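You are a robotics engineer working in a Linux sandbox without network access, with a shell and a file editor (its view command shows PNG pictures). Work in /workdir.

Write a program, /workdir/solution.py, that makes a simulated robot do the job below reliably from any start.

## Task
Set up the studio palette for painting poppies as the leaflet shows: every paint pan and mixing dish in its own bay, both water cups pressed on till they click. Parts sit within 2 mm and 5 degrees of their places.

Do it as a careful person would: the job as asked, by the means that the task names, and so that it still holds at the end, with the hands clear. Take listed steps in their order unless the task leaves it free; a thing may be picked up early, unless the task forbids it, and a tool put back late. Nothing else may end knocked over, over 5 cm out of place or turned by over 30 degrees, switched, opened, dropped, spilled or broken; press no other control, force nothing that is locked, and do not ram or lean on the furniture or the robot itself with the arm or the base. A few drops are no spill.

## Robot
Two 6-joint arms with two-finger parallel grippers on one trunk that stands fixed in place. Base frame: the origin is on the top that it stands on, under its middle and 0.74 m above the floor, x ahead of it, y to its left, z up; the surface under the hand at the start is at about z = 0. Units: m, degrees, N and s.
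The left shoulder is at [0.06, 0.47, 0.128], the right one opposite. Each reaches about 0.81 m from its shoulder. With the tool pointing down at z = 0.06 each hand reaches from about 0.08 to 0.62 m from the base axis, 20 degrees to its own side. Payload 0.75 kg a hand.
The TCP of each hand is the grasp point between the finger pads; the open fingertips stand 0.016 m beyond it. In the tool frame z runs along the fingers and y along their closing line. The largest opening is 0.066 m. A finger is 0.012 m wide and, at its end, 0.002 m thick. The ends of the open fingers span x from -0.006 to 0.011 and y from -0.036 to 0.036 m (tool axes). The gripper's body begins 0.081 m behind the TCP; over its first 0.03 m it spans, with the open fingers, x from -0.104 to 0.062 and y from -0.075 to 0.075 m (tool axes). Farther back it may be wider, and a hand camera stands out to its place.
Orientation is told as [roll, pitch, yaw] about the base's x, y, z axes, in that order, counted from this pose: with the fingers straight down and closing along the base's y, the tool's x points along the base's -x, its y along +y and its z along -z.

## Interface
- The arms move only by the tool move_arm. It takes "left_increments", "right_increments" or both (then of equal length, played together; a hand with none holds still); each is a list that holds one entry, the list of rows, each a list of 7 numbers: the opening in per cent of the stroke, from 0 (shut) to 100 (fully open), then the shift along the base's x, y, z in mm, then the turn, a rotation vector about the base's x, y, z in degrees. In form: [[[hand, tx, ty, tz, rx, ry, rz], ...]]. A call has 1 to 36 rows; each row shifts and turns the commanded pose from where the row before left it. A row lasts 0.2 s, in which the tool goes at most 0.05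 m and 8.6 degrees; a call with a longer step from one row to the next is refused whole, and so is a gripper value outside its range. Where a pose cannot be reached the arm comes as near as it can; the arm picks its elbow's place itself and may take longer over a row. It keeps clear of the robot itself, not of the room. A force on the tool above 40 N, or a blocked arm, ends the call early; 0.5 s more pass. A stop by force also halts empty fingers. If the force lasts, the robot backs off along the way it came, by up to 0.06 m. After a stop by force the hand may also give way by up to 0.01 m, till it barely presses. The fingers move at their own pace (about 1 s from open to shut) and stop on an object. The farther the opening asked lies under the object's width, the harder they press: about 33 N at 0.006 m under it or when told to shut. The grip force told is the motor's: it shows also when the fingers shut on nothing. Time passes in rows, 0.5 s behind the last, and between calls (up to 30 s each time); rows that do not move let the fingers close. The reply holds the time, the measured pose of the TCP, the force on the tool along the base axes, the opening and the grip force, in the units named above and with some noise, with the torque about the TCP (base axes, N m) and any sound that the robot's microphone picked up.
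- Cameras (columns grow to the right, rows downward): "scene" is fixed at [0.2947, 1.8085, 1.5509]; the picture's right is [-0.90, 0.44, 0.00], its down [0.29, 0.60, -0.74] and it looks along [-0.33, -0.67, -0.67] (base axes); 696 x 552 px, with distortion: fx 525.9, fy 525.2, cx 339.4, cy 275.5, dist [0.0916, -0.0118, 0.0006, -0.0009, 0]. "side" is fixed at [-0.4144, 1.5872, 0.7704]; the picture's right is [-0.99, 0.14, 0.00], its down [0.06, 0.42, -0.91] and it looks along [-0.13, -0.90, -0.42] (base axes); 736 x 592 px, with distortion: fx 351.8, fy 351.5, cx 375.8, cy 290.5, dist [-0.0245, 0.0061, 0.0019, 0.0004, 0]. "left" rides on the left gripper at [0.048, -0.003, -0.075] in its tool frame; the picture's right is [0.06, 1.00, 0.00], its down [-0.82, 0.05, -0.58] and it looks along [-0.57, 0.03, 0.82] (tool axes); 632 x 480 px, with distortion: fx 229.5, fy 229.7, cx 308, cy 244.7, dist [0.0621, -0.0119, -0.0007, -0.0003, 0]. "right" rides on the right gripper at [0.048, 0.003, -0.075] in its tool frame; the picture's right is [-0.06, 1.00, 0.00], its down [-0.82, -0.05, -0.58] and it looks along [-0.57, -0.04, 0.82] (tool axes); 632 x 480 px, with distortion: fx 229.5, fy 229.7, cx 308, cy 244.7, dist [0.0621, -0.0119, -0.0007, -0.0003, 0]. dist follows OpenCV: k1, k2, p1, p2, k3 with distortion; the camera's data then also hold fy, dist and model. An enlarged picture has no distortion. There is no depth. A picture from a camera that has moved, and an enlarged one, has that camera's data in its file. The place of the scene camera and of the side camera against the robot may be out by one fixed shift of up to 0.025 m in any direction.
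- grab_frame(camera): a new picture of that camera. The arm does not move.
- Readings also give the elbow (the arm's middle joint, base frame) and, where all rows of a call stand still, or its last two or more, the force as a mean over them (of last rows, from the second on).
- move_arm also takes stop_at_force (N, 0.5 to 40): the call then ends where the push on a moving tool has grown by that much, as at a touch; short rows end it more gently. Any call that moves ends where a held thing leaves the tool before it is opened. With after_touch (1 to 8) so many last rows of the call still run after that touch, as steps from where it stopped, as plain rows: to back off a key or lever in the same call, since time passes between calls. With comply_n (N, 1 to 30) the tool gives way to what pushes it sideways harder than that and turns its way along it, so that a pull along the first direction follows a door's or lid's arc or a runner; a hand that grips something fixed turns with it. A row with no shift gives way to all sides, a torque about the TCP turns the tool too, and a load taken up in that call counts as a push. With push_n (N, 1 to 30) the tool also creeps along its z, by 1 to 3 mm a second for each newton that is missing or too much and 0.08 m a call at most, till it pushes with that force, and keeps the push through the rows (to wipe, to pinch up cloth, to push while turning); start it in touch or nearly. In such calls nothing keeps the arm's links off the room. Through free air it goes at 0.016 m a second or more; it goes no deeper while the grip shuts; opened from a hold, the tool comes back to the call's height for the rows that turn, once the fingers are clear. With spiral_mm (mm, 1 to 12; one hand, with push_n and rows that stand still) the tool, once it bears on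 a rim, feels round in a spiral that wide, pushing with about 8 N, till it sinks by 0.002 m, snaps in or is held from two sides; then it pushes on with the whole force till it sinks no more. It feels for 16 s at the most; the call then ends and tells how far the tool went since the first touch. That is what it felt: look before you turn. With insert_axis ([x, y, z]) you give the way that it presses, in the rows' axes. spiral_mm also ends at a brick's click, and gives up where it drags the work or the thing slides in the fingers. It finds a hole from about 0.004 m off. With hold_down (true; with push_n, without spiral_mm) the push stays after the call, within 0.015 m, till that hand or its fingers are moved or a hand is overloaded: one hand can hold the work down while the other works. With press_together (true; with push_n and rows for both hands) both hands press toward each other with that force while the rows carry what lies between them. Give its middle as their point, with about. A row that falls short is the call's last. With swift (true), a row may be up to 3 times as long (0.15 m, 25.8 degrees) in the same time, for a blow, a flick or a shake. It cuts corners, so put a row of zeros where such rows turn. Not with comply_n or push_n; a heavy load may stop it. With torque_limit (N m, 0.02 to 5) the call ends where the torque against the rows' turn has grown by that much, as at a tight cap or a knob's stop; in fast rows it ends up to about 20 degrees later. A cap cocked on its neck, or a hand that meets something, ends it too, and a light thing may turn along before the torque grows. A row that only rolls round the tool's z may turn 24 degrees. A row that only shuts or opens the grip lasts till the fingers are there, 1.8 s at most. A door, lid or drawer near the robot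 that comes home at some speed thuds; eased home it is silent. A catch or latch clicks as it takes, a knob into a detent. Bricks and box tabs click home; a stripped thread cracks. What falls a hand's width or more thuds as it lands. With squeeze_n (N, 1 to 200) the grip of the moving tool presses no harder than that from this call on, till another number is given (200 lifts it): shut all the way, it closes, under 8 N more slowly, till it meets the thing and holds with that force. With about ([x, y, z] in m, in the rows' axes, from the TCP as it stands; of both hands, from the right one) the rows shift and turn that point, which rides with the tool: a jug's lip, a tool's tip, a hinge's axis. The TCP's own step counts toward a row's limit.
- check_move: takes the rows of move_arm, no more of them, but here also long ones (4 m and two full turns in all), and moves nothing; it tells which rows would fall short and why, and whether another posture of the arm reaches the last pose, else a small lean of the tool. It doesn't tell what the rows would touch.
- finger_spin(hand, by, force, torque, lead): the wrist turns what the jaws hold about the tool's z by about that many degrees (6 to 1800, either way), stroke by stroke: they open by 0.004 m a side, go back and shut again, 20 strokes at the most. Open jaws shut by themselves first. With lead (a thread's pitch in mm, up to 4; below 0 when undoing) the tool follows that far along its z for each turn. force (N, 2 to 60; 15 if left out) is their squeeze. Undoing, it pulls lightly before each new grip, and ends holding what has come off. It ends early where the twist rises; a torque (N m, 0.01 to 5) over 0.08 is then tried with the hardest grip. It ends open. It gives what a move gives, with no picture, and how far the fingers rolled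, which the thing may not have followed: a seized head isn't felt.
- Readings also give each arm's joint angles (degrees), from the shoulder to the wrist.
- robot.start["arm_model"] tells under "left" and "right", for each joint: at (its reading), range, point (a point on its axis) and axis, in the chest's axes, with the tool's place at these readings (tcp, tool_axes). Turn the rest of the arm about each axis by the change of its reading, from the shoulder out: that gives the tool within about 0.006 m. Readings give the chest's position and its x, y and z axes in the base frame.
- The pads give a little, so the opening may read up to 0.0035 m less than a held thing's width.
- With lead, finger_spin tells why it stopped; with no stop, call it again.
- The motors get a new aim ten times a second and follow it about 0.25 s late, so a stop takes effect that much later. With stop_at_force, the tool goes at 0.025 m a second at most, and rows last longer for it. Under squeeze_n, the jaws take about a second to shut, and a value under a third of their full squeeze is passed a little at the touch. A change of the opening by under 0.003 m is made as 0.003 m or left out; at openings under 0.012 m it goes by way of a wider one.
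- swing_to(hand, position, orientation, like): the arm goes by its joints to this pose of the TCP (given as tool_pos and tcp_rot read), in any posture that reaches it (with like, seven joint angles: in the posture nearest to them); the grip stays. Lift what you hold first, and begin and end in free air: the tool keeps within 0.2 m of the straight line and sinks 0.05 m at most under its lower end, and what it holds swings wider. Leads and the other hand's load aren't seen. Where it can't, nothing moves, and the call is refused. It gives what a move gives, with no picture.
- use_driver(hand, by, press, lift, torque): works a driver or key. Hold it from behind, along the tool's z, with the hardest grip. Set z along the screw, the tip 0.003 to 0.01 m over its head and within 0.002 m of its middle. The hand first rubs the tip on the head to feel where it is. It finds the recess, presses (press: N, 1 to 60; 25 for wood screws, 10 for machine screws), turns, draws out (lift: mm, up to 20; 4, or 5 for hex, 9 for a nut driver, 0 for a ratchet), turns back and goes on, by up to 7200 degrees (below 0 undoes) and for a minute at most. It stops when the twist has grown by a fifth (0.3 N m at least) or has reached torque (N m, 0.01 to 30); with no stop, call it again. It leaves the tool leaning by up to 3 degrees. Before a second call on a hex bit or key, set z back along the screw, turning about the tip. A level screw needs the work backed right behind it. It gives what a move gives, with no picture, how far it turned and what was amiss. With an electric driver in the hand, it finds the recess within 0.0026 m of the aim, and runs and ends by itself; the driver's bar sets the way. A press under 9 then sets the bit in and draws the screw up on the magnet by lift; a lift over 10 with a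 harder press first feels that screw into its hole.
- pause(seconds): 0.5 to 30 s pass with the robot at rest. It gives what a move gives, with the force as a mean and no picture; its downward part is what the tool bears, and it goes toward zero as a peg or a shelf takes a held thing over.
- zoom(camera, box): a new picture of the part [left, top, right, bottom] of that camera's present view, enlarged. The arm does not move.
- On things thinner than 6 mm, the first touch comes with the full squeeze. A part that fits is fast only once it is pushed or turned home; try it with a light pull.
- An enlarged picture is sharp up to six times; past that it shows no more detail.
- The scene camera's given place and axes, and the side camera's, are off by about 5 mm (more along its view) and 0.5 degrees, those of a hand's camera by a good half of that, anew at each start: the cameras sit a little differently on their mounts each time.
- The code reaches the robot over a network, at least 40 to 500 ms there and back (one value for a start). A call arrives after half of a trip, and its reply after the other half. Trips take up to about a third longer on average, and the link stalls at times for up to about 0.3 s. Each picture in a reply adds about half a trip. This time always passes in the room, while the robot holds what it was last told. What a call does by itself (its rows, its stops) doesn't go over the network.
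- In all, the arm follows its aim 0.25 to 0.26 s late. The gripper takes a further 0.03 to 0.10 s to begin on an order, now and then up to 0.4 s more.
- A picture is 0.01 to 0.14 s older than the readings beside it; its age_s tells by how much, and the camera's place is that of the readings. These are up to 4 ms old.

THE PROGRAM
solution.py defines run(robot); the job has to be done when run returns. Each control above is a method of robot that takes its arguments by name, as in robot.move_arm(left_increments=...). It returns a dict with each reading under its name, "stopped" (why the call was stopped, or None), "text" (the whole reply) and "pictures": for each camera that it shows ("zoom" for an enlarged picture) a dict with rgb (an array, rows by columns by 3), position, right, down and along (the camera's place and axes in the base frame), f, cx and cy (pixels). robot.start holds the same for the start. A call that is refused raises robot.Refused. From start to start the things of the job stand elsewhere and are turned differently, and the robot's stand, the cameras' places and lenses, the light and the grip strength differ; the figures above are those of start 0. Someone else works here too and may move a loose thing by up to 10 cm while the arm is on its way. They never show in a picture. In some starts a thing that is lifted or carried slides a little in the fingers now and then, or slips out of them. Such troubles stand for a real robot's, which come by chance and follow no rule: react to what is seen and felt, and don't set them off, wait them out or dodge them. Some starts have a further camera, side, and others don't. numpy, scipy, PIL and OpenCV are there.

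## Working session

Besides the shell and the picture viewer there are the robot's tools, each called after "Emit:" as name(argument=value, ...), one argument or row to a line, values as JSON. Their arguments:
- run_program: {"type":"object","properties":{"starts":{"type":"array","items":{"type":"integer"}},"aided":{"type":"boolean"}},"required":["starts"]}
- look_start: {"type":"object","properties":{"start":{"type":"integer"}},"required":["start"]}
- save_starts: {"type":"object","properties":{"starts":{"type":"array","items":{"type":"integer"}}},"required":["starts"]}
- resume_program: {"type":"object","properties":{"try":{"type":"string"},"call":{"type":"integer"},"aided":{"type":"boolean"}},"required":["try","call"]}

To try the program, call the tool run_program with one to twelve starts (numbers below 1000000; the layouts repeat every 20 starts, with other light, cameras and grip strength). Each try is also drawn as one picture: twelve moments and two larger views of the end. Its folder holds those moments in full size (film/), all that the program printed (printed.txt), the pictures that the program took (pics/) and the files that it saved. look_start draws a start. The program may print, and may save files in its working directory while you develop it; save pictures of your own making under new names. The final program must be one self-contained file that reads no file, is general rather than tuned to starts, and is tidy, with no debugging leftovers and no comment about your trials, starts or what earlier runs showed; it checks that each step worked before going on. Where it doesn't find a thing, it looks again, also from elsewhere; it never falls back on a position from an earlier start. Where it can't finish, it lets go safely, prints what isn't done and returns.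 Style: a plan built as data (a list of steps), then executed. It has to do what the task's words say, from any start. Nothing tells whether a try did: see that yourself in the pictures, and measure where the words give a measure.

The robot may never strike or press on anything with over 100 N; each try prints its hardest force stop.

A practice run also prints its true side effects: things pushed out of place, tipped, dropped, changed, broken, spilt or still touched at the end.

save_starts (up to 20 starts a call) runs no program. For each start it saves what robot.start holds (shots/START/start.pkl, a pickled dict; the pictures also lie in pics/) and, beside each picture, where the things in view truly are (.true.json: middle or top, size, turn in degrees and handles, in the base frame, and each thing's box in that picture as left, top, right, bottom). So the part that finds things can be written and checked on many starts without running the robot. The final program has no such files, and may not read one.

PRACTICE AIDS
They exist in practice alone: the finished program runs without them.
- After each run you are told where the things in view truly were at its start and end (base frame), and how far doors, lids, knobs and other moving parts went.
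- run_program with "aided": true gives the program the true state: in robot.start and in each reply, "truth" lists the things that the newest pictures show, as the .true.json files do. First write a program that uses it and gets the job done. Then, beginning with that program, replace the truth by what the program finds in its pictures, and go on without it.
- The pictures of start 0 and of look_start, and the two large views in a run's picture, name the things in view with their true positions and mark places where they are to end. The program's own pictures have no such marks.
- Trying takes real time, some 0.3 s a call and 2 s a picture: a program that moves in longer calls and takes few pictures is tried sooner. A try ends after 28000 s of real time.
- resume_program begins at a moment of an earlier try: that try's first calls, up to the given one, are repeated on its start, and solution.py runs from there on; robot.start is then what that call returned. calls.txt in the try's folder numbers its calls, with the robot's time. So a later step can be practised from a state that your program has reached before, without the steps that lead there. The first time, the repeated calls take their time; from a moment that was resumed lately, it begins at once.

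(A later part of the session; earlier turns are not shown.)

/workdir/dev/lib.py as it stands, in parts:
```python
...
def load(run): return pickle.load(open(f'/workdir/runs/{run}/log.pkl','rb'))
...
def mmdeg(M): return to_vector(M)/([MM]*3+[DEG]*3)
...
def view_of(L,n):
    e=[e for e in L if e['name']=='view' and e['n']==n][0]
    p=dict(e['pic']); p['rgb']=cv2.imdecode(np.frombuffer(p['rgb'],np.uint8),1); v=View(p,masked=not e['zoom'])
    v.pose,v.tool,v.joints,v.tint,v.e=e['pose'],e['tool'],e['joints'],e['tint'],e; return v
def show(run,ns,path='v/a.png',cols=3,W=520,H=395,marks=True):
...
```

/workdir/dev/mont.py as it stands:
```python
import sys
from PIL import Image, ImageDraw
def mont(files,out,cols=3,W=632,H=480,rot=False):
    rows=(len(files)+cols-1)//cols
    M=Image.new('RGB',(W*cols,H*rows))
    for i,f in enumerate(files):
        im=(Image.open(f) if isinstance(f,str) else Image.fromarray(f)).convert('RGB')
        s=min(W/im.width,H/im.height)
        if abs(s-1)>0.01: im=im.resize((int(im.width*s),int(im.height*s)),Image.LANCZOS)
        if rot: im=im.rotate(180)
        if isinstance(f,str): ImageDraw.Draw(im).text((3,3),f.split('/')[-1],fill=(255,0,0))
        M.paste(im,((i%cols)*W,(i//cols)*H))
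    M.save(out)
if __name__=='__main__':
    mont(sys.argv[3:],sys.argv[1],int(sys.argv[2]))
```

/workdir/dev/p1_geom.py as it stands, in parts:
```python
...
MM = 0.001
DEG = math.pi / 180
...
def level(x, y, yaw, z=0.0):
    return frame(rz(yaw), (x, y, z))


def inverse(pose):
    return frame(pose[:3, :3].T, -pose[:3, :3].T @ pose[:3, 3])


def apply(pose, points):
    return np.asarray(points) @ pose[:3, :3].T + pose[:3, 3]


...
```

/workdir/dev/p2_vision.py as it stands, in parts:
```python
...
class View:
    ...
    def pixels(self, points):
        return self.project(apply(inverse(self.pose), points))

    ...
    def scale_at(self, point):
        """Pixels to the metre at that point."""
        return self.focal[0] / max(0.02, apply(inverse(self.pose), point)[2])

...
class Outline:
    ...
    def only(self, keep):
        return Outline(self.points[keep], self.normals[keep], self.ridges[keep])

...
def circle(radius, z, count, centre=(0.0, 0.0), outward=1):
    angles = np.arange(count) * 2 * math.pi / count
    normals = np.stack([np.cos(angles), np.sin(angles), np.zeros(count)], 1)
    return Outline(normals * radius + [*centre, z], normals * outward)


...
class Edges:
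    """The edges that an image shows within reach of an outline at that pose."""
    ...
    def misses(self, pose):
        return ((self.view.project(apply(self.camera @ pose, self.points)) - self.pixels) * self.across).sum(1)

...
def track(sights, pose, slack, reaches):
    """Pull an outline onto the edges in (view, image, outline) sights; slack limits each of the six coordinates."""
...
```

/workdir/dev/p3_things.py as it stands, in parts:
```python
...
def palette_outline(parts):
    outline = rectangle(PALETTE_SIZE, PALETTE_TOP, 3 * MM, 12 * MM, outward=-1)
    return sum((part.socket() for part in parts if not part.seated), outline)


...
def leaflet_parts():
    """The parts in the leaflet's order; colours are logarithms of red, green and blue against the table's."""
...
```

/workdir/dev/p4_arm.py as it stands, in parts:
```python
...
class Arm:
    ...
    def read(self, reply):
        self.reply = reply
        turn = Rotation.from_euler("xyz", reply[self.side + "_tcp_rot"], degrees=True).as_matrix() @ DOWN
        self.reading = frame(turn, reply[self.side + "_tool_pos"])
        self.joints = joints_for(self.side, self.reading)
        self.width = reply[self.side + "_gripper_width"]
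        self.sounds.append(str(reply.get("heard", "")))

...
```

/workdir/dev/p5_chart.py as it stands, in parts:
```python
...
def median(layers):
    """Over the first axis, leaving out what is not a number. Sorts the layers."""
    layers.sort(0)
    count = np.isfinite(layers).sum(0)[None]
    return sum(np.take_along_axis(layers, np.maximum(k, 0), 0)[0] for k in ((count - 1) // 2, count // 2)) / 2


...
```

Emit:
run_program(
  starts=[8,6,3],
  aided=true,
)

```text
start 8: the program ran to its end; ended at 902 s after 520 calls; force stops 0; side effects: none; picture: runs/017_start8/film.png
truly, at the start (base frame, m): studio palette middle [0.376, -0.011, 0.01], turned -90.0 degrees; scarlet paint pan middle [0.187, -0.064, 0.008], turned -152.0 degrees; rose paint pan middle [0.207, 0.007, 0.008], turned -20.0 degrees; sienna paint pan middle [0.496, 0.249, 0.008], turned -100.0 degrees; orange paint pan middle [0.456, -0.399, 0.008], turned 104.0 degrees; lemon paint pan middle [0.099, 0.119, 0.008], turned 73.0 degrees; grey paint pan middle [0.148, -0.312, 0.008], turned -99.0 degrees; ultramarine paint pan middle [0.361, -0.241, 0.008], turned -118.0 degrees; turquoise paint pan middle [0.237, 0.334, 0.008], turned 4.0 degrees; sap green paint pan middle [0.241, 0.199, 0.008], turned 138.0 degrees; violet paint pan middle [0.113, -0.135, 0.008], turned -17.0 degrees; plain mixing dish middle [0.332, 0.271, 0.008], turned 58.0 degrees; divided mixing dish middle [0.433, -0.29, 0.008], turned -96.0 degrees; clip-on water cup middle [0.196, -0.149, 0.019], turned -93.0 degrees; clip-on water cup middle [0.221, 0.073, 0.019], turned 174.0 degrees; palette leaflet middle [0.593, -0.034, 0.133], turned -89.0 degrees
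truly, at the end (base frame, m): studio palette middle [0.376, -0.011, 0.01], turned -90.0 degrees; scarlet paint pan middle [0.438, 0.088, 0.015], turned 90.0 degrees; rose paint pan middle [0.438, 0.052, 0.015], turned 90.0 degrees; sienna paint pan middle [0.438, 0.016, 0.015], turned -89.0 degrees; orange paint pan middle [0.438, -0.02, 0.015], turned -89.0 degrees; lemon paint pan middle [0.438, -0.055, 0.015], turned 90.0 degrees; grey paint pan middle [0.313, 0.088, 0.015], turned 90.0 degrees; ultramarine paint pan middle [0.313, 0.052, 0.015], turned -90.0 degrees; turquoise paint pan middle [0.314, 0.015, 0.015], turned -90.0 degrees; sap green paint pan middle [0.314, -0.02, 0.015], turned -90.0 degrees; violet paint pan middle [0.314, -0.057, 0.015], turned 90.0 degrees; plain mixing dish middle [0.375, 0.06, 0.015], turned -90.0 degrees; divided mixing dish middle [0.191, -0.008, 0.008], turned -119.0 degrees; clip-on water cup middle [0.196, -0.149, 0.019], turned -93.0 degrees; clip-on water cup middle [0.221, 0.073, 0.019], turned 174.0 degrees; medium poppy stem middle [0.396, 0.452, 0.076], turned -90.0 degrees
Trouble: the divided dish keeps coming back to the table
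 362   SLID divided dish [-0.6 -0.2 1.7 0.4 0.4 0.0] w 55.10
Trouble: the divided dish keeps coming back to the table
Trouble: the divided dish keeps coming back to the table
Trouble: the divided dish keeps coming back to the table
Trouble: the palette is not in sight
Trouble: the palette is not in sight
Not done: put the divided dish in its place; put the first water cup in its place; put the second water cup in its place
Trouble: the palette is not in sight
 520 END seated 11 pics 213 t 902.20 real 705.82 MB 449 cpu 76.22

start 6: the program ran to its end; ended at 450 s after 214 calls; force stops 0; side effects: pan orange is still touched; picture: runs/017_start6/film.png
truly, at the start (base frame, m): studio palette middle [0.309, 0.02, 0.01], turned -2.0 degrees; scarlet paint pan middle [0.329, -0.165, 0.008], turned 46.0 degrees; rose paint pan middle [0.454, 0.371, 0.008], turned -101.0 degrees; sienna paint pan middle [0.193, 0.261, 0.008], turned 97.0 degrees; orange paint pan middle [0.402, -0.245, 0.008], turned -84.0 degrees; lemon paint pan middle [0.238, 0.169, 0.008], turned 146.0 degrees; grey paint pan middle [0.147, -0.326, 0.008], turned -175.0 degrees; ultramarine paint pan middle [0.189, -0.153, 0.008], turned -139.0 degrees; turquoise paint pan middle [0.35, 0.352, 0.008], turned 124.0 degrees; sap green paint pan middle [0.449, 0.296, 0.008], turned -11.0 degrees; violet paint pan middle [0.332, -0.229, 0.008], turned 130.0 degrees; plain mixing dish middle [0.458, 0.194, 0.008], turned -1.0 degrees; divided mixing dish middle [0.509, -0.351, 0.008], turned 137.0 degrees; clip-on water cup middle [0.608, 0.266, 0.019], turned 155.0 degrees; clip-on water cup middle [0.145, -0.22, 0.019], turned 140.0 degrees; palette leaflet middle [0.642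, -0.015, 0.133], turned -90.0 degrees
truly, at the end (base frame, m): studio palette middle [0.309, 0.018, 0.01], turned -2.0 degrees; scarlet paint pan middle [0.212, 0.084, 0.015], turned 177.0 degrees; rose paint pan middle [0.248, 0.083, 0.015], turned -2.0 degrees; sienna paint pan middle [0.284, 0.081, 0.015], turned -2.0 degrees; orange paint pan middle [0.109, -0.06, 0.008], turned -31.0 degrees; lemon paint pan middle [0.238, 0.169, 0.008], turned 146.0 degrees; grey paint pan middle [0.147, -0.326, 0.008], turned -175.0 degrees; ultramarine paint pan middle [0.189, -0.153, 0.008], turned -139.0 degrees; turquoise paint pan middle [0.35, 0.352, 0.008], turned 124.0 degrees; sap green paint pan middle [0.449, 0.296, 0.008], turned -11.0 degrees; violet paint pan middle [0.332, -0.229, 0.008], turned 130.0 degrees; plain mixing dish middle [0.458, 0.194, 0.008], turned -1.0 degrees; divided mixing dish middle [0.509, -0.351, 0.008], turned 137.0 degrees; clip-on water cup middle [0.608, 0.266, 0.019], turned 155.0 degrees; clip-on water cup middle [0.145, -0.22, 0.019], turned 140.0 degrees; medium poppy stem middle [0.446, 0.452, 0.076], turned -90.0 degrees
Trouble: the orange pan does not go into its bay
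Trouble: the orange pan does not go into its bay
Trouble: something lies under the orange pan
Trouble: something lies under the orange pan
Trouble: something lies under the orange pan
Trouble: something lies under the orange pan
Not done: put the orange pan in its place; put the lemon pan in its place; put the grey pan in its place; put the ultramarine pan in its place; put the turquoise pan in its place; put the sap green pan in its place; put the violet pan in its place; put the plain dish in its place; put the divided dish in its place; put the first water cup in its place; put the second water cup in its place
Trouble: something lies under the orange pan
Trouble: something lies under the orange pan
Trouble: something lies under the orange pan
Trouble: something lies under the orange pan
Trouble: something lies under the orange pan
Trouble: something lies under the orange pan
 214 END seated 3 pics 60 t 450.30 real 294.80 MB 477 cpu 37.67

start 3: the program ran to its end; ended at 873 s after 414 calls; force stops 0; side effects: pal cup1 is still touched; picture: runs/017_start3/film.png
truly, at the start (base frame, m): studio palette middle [0.195, -0.014, 0.01], turned -170.0 degrees; scarlet paint pan middle [0.287, -0.343, 0.008], turned -169.0 degrees; rose paint pan middle [0.471, -0.021, 0.008], turned 9.0 degrees; sienna paint pan middle [0.453, 0.126, 0.008], turned -10.0 degrees; orange paint pan middle [0.385, 0.012, 0.008], turned 136.0 degrees; lemon paint pan middle [0.496, 0.215, 0.008], turned -148.0 degrees; grey paint pan middle [0.49, -0.142, 0.008], turned -148.0 degrees; ultramarine paint pan middle [0.411, -0.266, 0.008], turned 173.0 degrees; turquoise paint pan middle [0.134, 0.199, 0.008], turned -45.0 degrees; sap green paint pan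 middle [0.228, 0.177, 0.008], turned -129.0 degrees; violet paint pan middle [0.284, -0.435, 0.008], turned 123.0 degrees; plain mixing dish middle [0.346, 0.367, 0.008], turned -20.0 degrees; divided mixing dish middle [0.512, -0.293, 0.008], turned 164.0 degrees; clip-on water cup middle [0.411, -0.097, 0.019], turned 9.0 degrees; clip-on water cup middle [0.354, -0.193, 0.019], turned -55.0 degrees; palette leaflet middle [0.642, -0.011, 0.133], turned -92.0 degrees
truly, at the end (base frame, m): studio palette middle [0.195, -0.014, 0.01], turned -170.0 degrees; scarlet paint pan middle [0.303, -0.058, 0.015], turned 10.0 degrees; rose paint pan middle [0.268, -0.065, 0.015], turned 10.0 degrees; sienna paint pan middle [0.232, -0.07, 0.015], turned 10.0 degrees; orange paint pan middle [0.196, -0.077, 0.015], turned -170.0 degrees; lemon paint pan middle [0.161, -0.083, 0.015], turned 10.0 degrees; grey paint pan middle [0.282, 0.064, 0.015], turned 9.0 degrees; ultramarine paint pan middle [0.246, 0.058, 0.015], turned -170.0 degrees; turquoise paint pan middle [0.211, 0.051, 0.015], turned 10.0 degrees; sap green paint pan middle [0.176, 0.045, 0.015], turned 10.0 degrees; violet paint pan middle [0.14, 0.04, 0.015], turned 10.0 degrees; plain mixing dish middle [0.266, -0.002, 0.015], turned -170.0 degrees; divided mixing dish middle [0.178, -0.017, 0.015], turned -170.0 degrees; clip-on water cup middle [0.411, -0.097, 0.019], turned 9.0 degrees; clip-on water cup middle [0.333, -0.439, 0.281], turned -72.0 degrees; medium poppy stem middle [0.446, 0.452, 0.076], turned -90.0 degrees
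 273   SLID violet pan [-1.5 0.1 1.0 -0.0 0.6 -0.1] w 35.00
 315   SLID divided dish [-1.1 -0.2 2.3 0.1 1.1 -0.0] w 54.90
Trouble: the first water cup is not where it was
Trouble: the first water cup is not seen between the fingers
Trouble: the first water cup is not seen between the fingers
Trouble: the first water cup is not seen between the fingers
Trouble: the first water cup is not where it was
Trouble: the first water cup is not seen between the fingers
Not done: put the first water cup in its place; put the second water cup in its place
 414 END seated 12 pics 142 t 872.60 real 568.97 MB 530 cpu 56.61
```

```bash
cd /workdir; sed -n '/grip divided/,$p' runs/017_start8/trace.txt | grep -v settle | head -40 | cut -c1-140; echo ......; sed -n '/grip orange/,$p' runs/017_start6/trace.txt | head -60 | cut -c1-140; echo .....;  sed -n '/grip first/,$p' runs/017_start3/trace.txt | head -50 | cut -c1-140
```

```text
 296 grip divided dish right 0 56.00 True [428.0 -290.0 0.0 -0.0 -0.0 -96.0]
 299    fit divided dish 259 0.91 [0.2 0.4 0.9 0.0 0.0 -0.5]
 303    fit divided dish 253 0.83 [0.3 -0.2 0.9 0.0 -0.1 0.0]
 303   held [0.8 1.2 1.0 0.4 -0.2 -0.1] w 55.10
 306    fit divided dish 253 0.79 [-0.3 0.0 0.9 0.2 -0.4 -0.0]
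 307    palette 106 0.61 [0.0 0.1 -0.1 0.0 -0.0 0.1]
 309    palette 73 0.25 [1.9 2.7 -0.1 -0.0 0.0 2.1]
 311    palette 106 0.92 [0.0 0.0 -0.3 -0.0 -0.0 0.0]
 313    fit divided dish 253 0.82 [-0.3 -0.0 0.9 0.4 -0.4 -0.1]
 314    palette 114 0.38 [-0.3 -0.0 0.1 0.1 -0.0 -0.2]
 316    palette 79 0.52 [2.8 -0.5 -0.9 -0.0 0.0 -0.0]
 318    palette 100 0.90 [-0.0 0.1 -0.3 0.0 -0.0 0.1]
 320    fit divided dish 253 0.85 [-0.4 -0.1 1.2 0.4 -0.1 -0.0]
 321    palette 114 0.38 [-0.6 0.1 -0.0 0.0 -0.1 -0.1]
 323    palette 98 0.44 [0.3 -0.3 -0.3 0.1 0.1 1.8]
 325    palette 92 0.90 [-0.1 0.0 -0.2 0.0 -0.0 0.1]
 327    fit divided dish 253 0.86 [-0.4 -0.1 1.2 0.4 -0.0 -0.0]
 328    palette 112 0.44 [-0.4 -0.1 -0.4 -0.0 -0.1 0.1]
 329    MISS right [-1.0 -0.5 -4.2] [0.1 -0.1 1.0 -0.0 -0.7 -0.1]
 330    palette 79 0.54 [2.7 -0.5 -1.1 0.0 -0.0 -0.1]
 332    palette 98 0.92 [-0.0 0.0 -0.3 -0.0 -0.0 0.1]
 334    fit divided dish 253 0.77 [-0.3 0.0 0.8 0.2 -0.2 -0.1]
 335    palette 93 0.26 [0.5 -0.3 -0.3 0.0 -0.1 -0.1]
 337    palette 99 0.45 [0.2 -0.3 -0.4 0.1 0.1 1.8]
 339    palette 93 0.92 [-0.0 0.0 -0.3 -0.0 -0.0 0.1]
 341    fit divided dish 253 0.79 [-0.3 0.0 0.9 0.3 -0.4 -0.1]
 342    palette 110 0.37 [-0.9 -0.1 -0.2 -0.0 -0.3 0.2]
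 344    palette 77 0.53 [2.7 -0.4 -0.7 -0.0 0.0 -0.1]
 346    palette 92 0.90 [-0.0 0.1 -0.4 0.0 -0.0 0.0]
 346 TROUBLE the divided dish keeps coming back to the table
 348    fit divided dish 253 0.81 [-0.5 -0.1 1.5 0.4 0.3 0.0]
 349    palette 104 0.38 [-0.2 -0.0 -0.3 0.0 -0.0 0.2]
 351    palette 97 0.47 [0.1 -0.4 -0.0 0.1 0.1 1.6]
 353    palette 96 0.92 [-0.1 0.0 -0.2 -0.0 -0.0 0.1]
 355    fit divided dish 253 0.75 [-0.3 0.0 0.8 0.2 -0.2 -0.1]
 356    palette 107 0.42 [-0.7 -0.1 -0.4 0.0 -0.1 -0.1]
 358    palette 85 0.42 [0.6 -0.9 -0.2 0.0 -0.0 -1.4]
 360    palette 100 0.92 [-0.0 -0.0 -0.1 -0.0 -0.0 0.1]
 362    fit divided dish 253 0.79 [-0.6 -0.2 1.7 0.4 0.4 0.0]
 362   SLID divided dish [-0.6 -0.2 1.7 0.4 0.4 0.0] w 55.10
......
 133 grip orange pan right -24 36.00 True [404.0 -242.0 0.0 0.0 0.0 -84.0]
 136    fit orange pan 92 1.00 [0.1 0.1 1.8 -0.0 -0.0 0.2]
 137    settle True [0.6 -0.2 0.2]
 138    settle True [-0.7 -0.1 0.5]
 140    fit orange pan 92 1.00 [-0.2 0.1 1.0 0.0 -0.0 0.0]
 140   held [-2.1 -1.4 0.5 -0.4 -0.0 0.0] w 35.00
 144    fit orange pan 92 1.00 [1.3 0.0 -3.7 -0.0 -6.0 -0.3]
 145    palette 352 0.90 [-0.6 -0.0 0.4 -0.1 0.1 -0.0]
 146    bring [-1.0 0.1 -1.0] [0.1 0.2 -0.1] z 11.39 F [5.8 24.0 -2.8]
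 146    settle True [1.0 0.0 -0.9]
 147    bring [-0.5 -0.8 5.7] [-0.0 0.9 0.3] z 9.82 F [-2.2 -5.3 9.9]
 148    bring [-1.0 -0.0 2.3] [0.1 -0.0 0.1] z 15.42 F [0.1 1.1 -6.8]
 149    bring [0.5 -0.2 -1.4] [0.1 0.0 0.1] z 10.98 F [-6.4 -18.0 -1.4]
 149    settle True [-0.7 0.3 -1.3]
 150    bring [1.0 -0.7 5.0] [-0.0 0.2 0.0] z 9.12 F [2.5 11.9 12.4]
 151    bring [-0.1 1.0 -2.8] [0.3 -0.1 -0.1] z 10.17 F [0.8 3.6 -6.4]
 151 TROUBLE the orange pan does not go into its bay
 154    fit orange pan 92 1.00 [0.3 0.1 -3.2 0.0 -2.2 -0.5]
 155    palette 352 0.91 [-0.1 -0.0 0.5 -0.1 0.1 -0.0]
 156    bring [-1.1 0.4 -1.5] [0.1 -0.1 -0.2] z 10.85 F [6.6 25.3 -1.4]
 156    settle True [1.3 -0.2 -1.4]
 157    bring [-2.0 -0.4 5.5] [0.1 0.8 0.1] z 9.67 F [-3.7 -12.2 9.5]
 158    bring [0.0 0.1 0.3] [0.1 0.0 -0.2] z 13.26 F [1.7 1.4 -6.7]
 159    bring [-0.1 0.5 0.1] [-0.0 0.1 0.1] z 12.32 F [-6.2 -15.5 -0.1]
 159    settle True [-0.0 -0.5 -0.0]
 160    bring [0.5 -0.3 4.6] [-0.0 0.0 0.3] z 8.62 F [-0.6 0.4 13.2]
 161    bring [2.6 -4.3 6.7] [-0.6 0.3 0.5] z 8.55 F [-6.3 -16.7 2.0]
 162    bring [4.3 -3.6 6.2] [-0.5 0.5 0.7] z 8.15 F [-2.2 -1.7 11.1]
 163    bring [5.9 -5.0 5.9] [-0.4 0.2 0.8] z 8.02 F [-1.8 1.8 9.3]
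 164    bring [-0.0 -1.6 5.4] [-0.4 0.1 0.1] z 18.51 F [3.6 12.5 -4.0]
 164 TROUBLE the orange pan does not go into its bay
 167    fit orange pan 92 1.00 [0.5 0.1 -2.8 0.1 -2.6 -0.4]
 168    bring [0.9 -1.4 -0.9] [-0.3 -0.2 -0.1] z -1.89 F [1.1 0.6 7.2]
 168    settle True [0.1 -1.6 -0.9]
 169    MISS right [-0.4 0.5 4.9] [-0.1 -0.7 0.1 0.5 0.2 -0.2]
 169    bring [-0.8 0.4 5.0] [0.4 0.5 -0.1] z -2.03 F [1.3 -3.6 15.2]
 170    settle False [-0.2 1.5 4.1]
 170 TROUBLE something lies under the orange pan
 173    bring [0.5 -0.1 -0.5] [-0.2 -0.3 0.0] z -1.50 F [-0.2 1.8 4.3]
 173    settle True [0.3 -0.3 -0.5]
 174    MISS right [0.3 1.2 4.2] [-0.1 -0.5 -0.1 0.4 0.2 0.1]
 174    bring [-0.5 1.4 4.3] [0.3 0.4 -0.4] z -2.75 F [1.2 1.0 12.2]
 175    settle False [0.3 1.4 4.2]
 175 TROUBLE something lies under the orange pan
 178    bring [0.6 1.0 0.4] [0.2 -0.3 -0.0] z -0.58 F [1.1 1.3 3.8]
 178    settle True [0.9 0.5 0.5]
 179    MISS right [-0.2 1.8 4.0] [-0.1 -0.4 -0.1 0.5 0.1 -0.1]
 179    bring [-1.2 1.7 4.1] [0.4 0.5 -0.2] z -2.93 F [0.9 -1.7 11.9]
 180    settle False [-0.1 1.8 3.8]
 180 TROUBLE something lies under the orange pan
 183    bring [-0.1 0.9 -0.5] [-0.1 -0.2 0.1] z -1.48 F [0.1 1.3 4.3]
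 183    settle True [0.3 0.9 -0.4]
 184    bring [-0.4 1.8 3.4] [0.5 0.5 -0.5] z -3.63 F [2.9 4.5 11.4]
 185    settle False [0.5 1.5 3.4]
 185 TROUBLE something lies under the orange pan
 187    bring [-0.8 -0.4 -0.5] [0.1 -0.2 0.3] z -1.47 F [-0.9 2.0 4.1]
 187    settle True [-1.0 0.1 -0.4]
 188    bring [-1.2 0.7 3.5] [0.1 0.4 -0.2] z -3.46 F [0.1 -1.0 10.6]
 189    settle False [-0.5 1.1 3.4]
 189 TROUBLE something lies under the orange pan
.....
 326 grip first water cup right 0 42.00 True [356.0 -198.0 0.0 0.0 0.0 15.0]
 328    fit first water cup 90 0.42 [-6.6 -0.5 0.1 0.0 -0.0 -0.0]
 328 TROUBLE the first water cup is not where it was
 338 found 2 of 2 in 5 []
 338 grip first water cup right 0 42.00 True [356.0 -198.0 0.0 0.0 0.0 15.0]
 340    fit first water cup 90 0.99 [-0.1 0.3 0.1 -0.0 -0.0 -19.2]
 341    settle True [0.9 -0.2 -0.1]
 342    settle True [-0.0 -0.8 0.4]
 344    fit first water cup 90 0.32 [-1.2 4.4 0.1 0.0 0.0 0.1]
 344 TROUBLE the first water cup is not seen between the fingers
 356 found 2 of 2 in 5 []
 356 grip first water cup right 0 42.00 True [356.0 -198.0 0.0 0.0 0.0 15.0]
 358    fit first water cup 90 0.66 [0.1 -0.0 0.0 -0.0 -0.0 1.3]
 359    settle True [0.8 -0.5 -0.9]
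 360    settle True [-0.4 0.3 -0.2]
 362    fit first water cup 90 0.29 [-1.2 -4.5 -0.1 0.0 0.0 0.3]
 362 TROUBLE the first water cup is not seen between the fingers
 374 found 2 of 2 in 5 []
 374 grip first water cup right 0 42.00 True [356.0 -198.0 0.0 0.0 0.0 15.0]
 376    fit first water cup 90 0.77 [0.2 -0.1 -0.0 -0.0 0.0 5.5]
 380    settle True [-0.7 -1.2 -1.0]
 381    settle True [0.8 0.2 -0.0]
 383    fit first water cup 90 0.43 [0.4 0.0 -0.0 -0.0 -0.0 -4.3]
 383 TROUBLE the first water cup is not seen between the fingers
 388    MISS right [0.1 0.4 5.1] [-0.0 -0.2 -0.8 0.2 0.3 0.3]
 395 found 2 of 2 in 5 []
 395 grip first water cup right 0 42.00 True [356.0 -198.0 0.0 0.0 0.0 15.0]
 397    fit first water cup 90 0.40 [-6.6 -0.2 -0.2 0.0 -0.0 0.7]
 397 TROUBLE the first water cup is not where it was
 407 found 2 of 2 in 5 []
 407 grip first water cup right 0 42.00 True [356.0 -198.0 0.0 0.0 0.0 15.0]
 409    fit first water cup 90 1.00 [0.0 -0.3 0.0 -0.0 -0.0 2.3]
 410    settle True [-0.8 0.1 1.2]
 411    settle True [-0.6 2.0 0.0]
 413    fit first water cup 90 0.34 [-1.0 -4.6 -0.0 0.0 -0.0 -2.9]
 413 TROUBLE the first water cup is not seen between the fingers
 414 END seated 12 pics 142 t 872.60 real 568.97 MB 530 cpu 56.61
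```

```bash
cd /workdir; python3 -c "
exec(open('dev/lib.py').read())
show('017_start6',[140,144,154],'v/a.png')
show('017_start3',[328,340,344,358,383,413],'v/b.png')
L=load('017_start8'); ims=[]
for n in (307,314,311):
    v=view_of(L,n); im=v.rgb.copy(); parts=leaflet_parts()
    for p,(pose,s) in zip(parts,v.e['parts']): p.seated=s
    for u in v.pixels(apply(v.e['palette'],palette_outline(parts).points)): cv2.circle(im,(int(u[0]*8),int(u[1]*8)),8,(255,0,0),-1,cv2.LINE_AA,3)
    ims.append(im)
mont(ims,'v/c.png',3,W=520,H=395)
a,b,c=(cv2.imread(f'v/{k}.png') for k in 'abc'); cv2.imwrite('v/a.png',np.vstack([a,b,c]))
"
```

```text
(no output)
```

View /workdir/v/a.png

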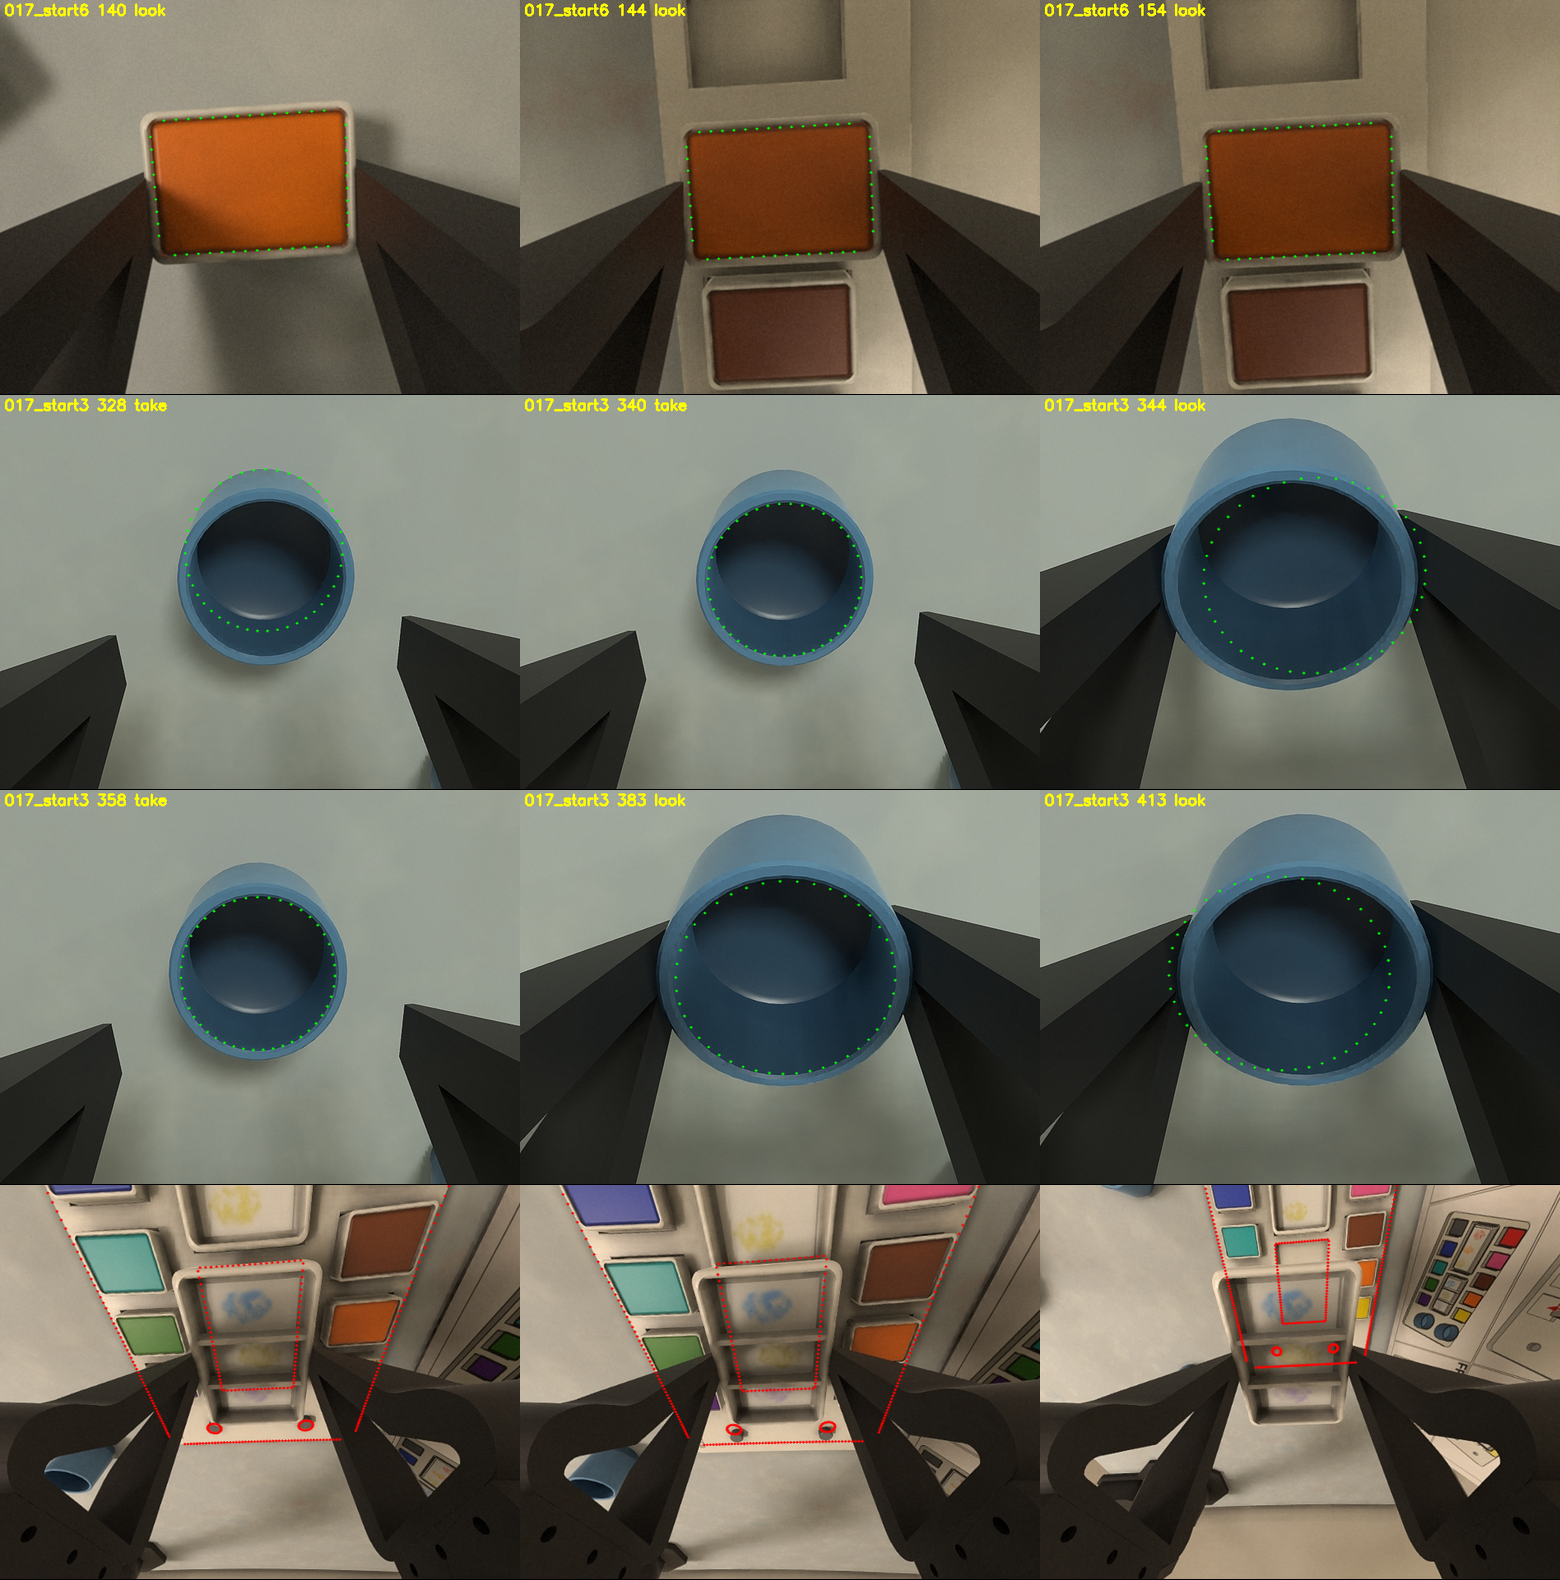

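```bash
cd /workdir; cat > dev/t23.py <<'E'
exec(open('dev/lib.py').read())
L=load('017_start3'); V=[view_of(L,n) for n in (328,340,358,376,397,409,344,362,383,413)]
def image(view):
    c=cv2.GaussianBlur(view.colour,(0,0),0.6)-view.tint.astype(np.float32); return np.clip(c[...,0]-c[...,2],-0.35,0)
def outline(eye,rt=.021,zt=.0373,rb=.021,zb=.0007):
    top,foot=circle(rt,zt,90),circle(rb,zb,90); near=((eye-top.points)*top.normals).sum(1)>0
    return top.only(~near)+foot.only(near)
ims=[]
for v in V:
    g=level(.356,-.198,0); eye=apply(inverse(g),v.pose[:3,3]); im=image(v)
    f=track([(v,im,outline(eye))],g,[.02,.02,.5*MM,.15*DEG,.15*DEG,1e-3],[4*MM,2*MM,MM,.5*MM]); e=Edges(v,im,outline(eye),f.pose,.8*MM); m=e.misses(f.pose)/v.scale_at(f.pose[:3,3])/MM
    t=e.points[:,2]>.02; print(v.e['n'],f.count,round(f.share,2),mmdeg(f.pose),'top',np.median(m[t]).round(2),'foot',np.median(m[~t]).round(2))
    g8=np.dstack([((im+.35)/.35*255).astype(np.uint8)]*3)
    for u in v.pixels(apply(f.pose,outline(eye).points)): cv2.circle(g8,(int(u[0]*8),int(u[1]*8)),12,(255,0,0),-1,cv2.LINE_AA,3)
    ims.append(g8)
mont([ims[0],ims[6],ims[8]],'v/a.png',3,W=520,H=395)
E
python3 dev/t23.py
```

```text
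328 90 0.78 [ 355.76 -196.94    0.28    0.09   -0.24   -0.  ] top -0.1 foot 0.12
340 90 0.77 [ 355.76 -197.04    0.15    0.09   -0.25   -0.  ] top -0.11 foot 0.16
358 90 0.77 [ 355.76 -198.82   -0.03    0.05   -0.26    0.  ] top -0.11 foot 0.2
376 90 0.77 [ 355.61 -198.21    0.16    0.05   -0.25    0.  ] top -0.1 foot 0.14
397 90 0.74 [ 355.54 -197.7     0.09    0.05   -0.24    0.  ] top -0.11 foot 0.15
409 90 0.81 [ 355.23 -197.77    0.11    0.07   -0.29    0.  ] top -0.09 foot 0.16
344 90 0.63 [ 356.67 -199.32   -0.21   -0.02   -0.01    0.  ] top -0.04 foot 0.02
362 90 0.66 [ 356.49 -197.97   -0.2     0.     -0.02    0.  ] top -0.08 foot 0.0
383 90 0.66 [ 356.15 -197.39   -0.13   -0.     -0.02    0.  ] top -0.03 foot -0.01
413 90 0.63 [ 356.17 -196.4    -0.32    0.01   -0.02    0.  ] top -0.06 foot 0.02
```

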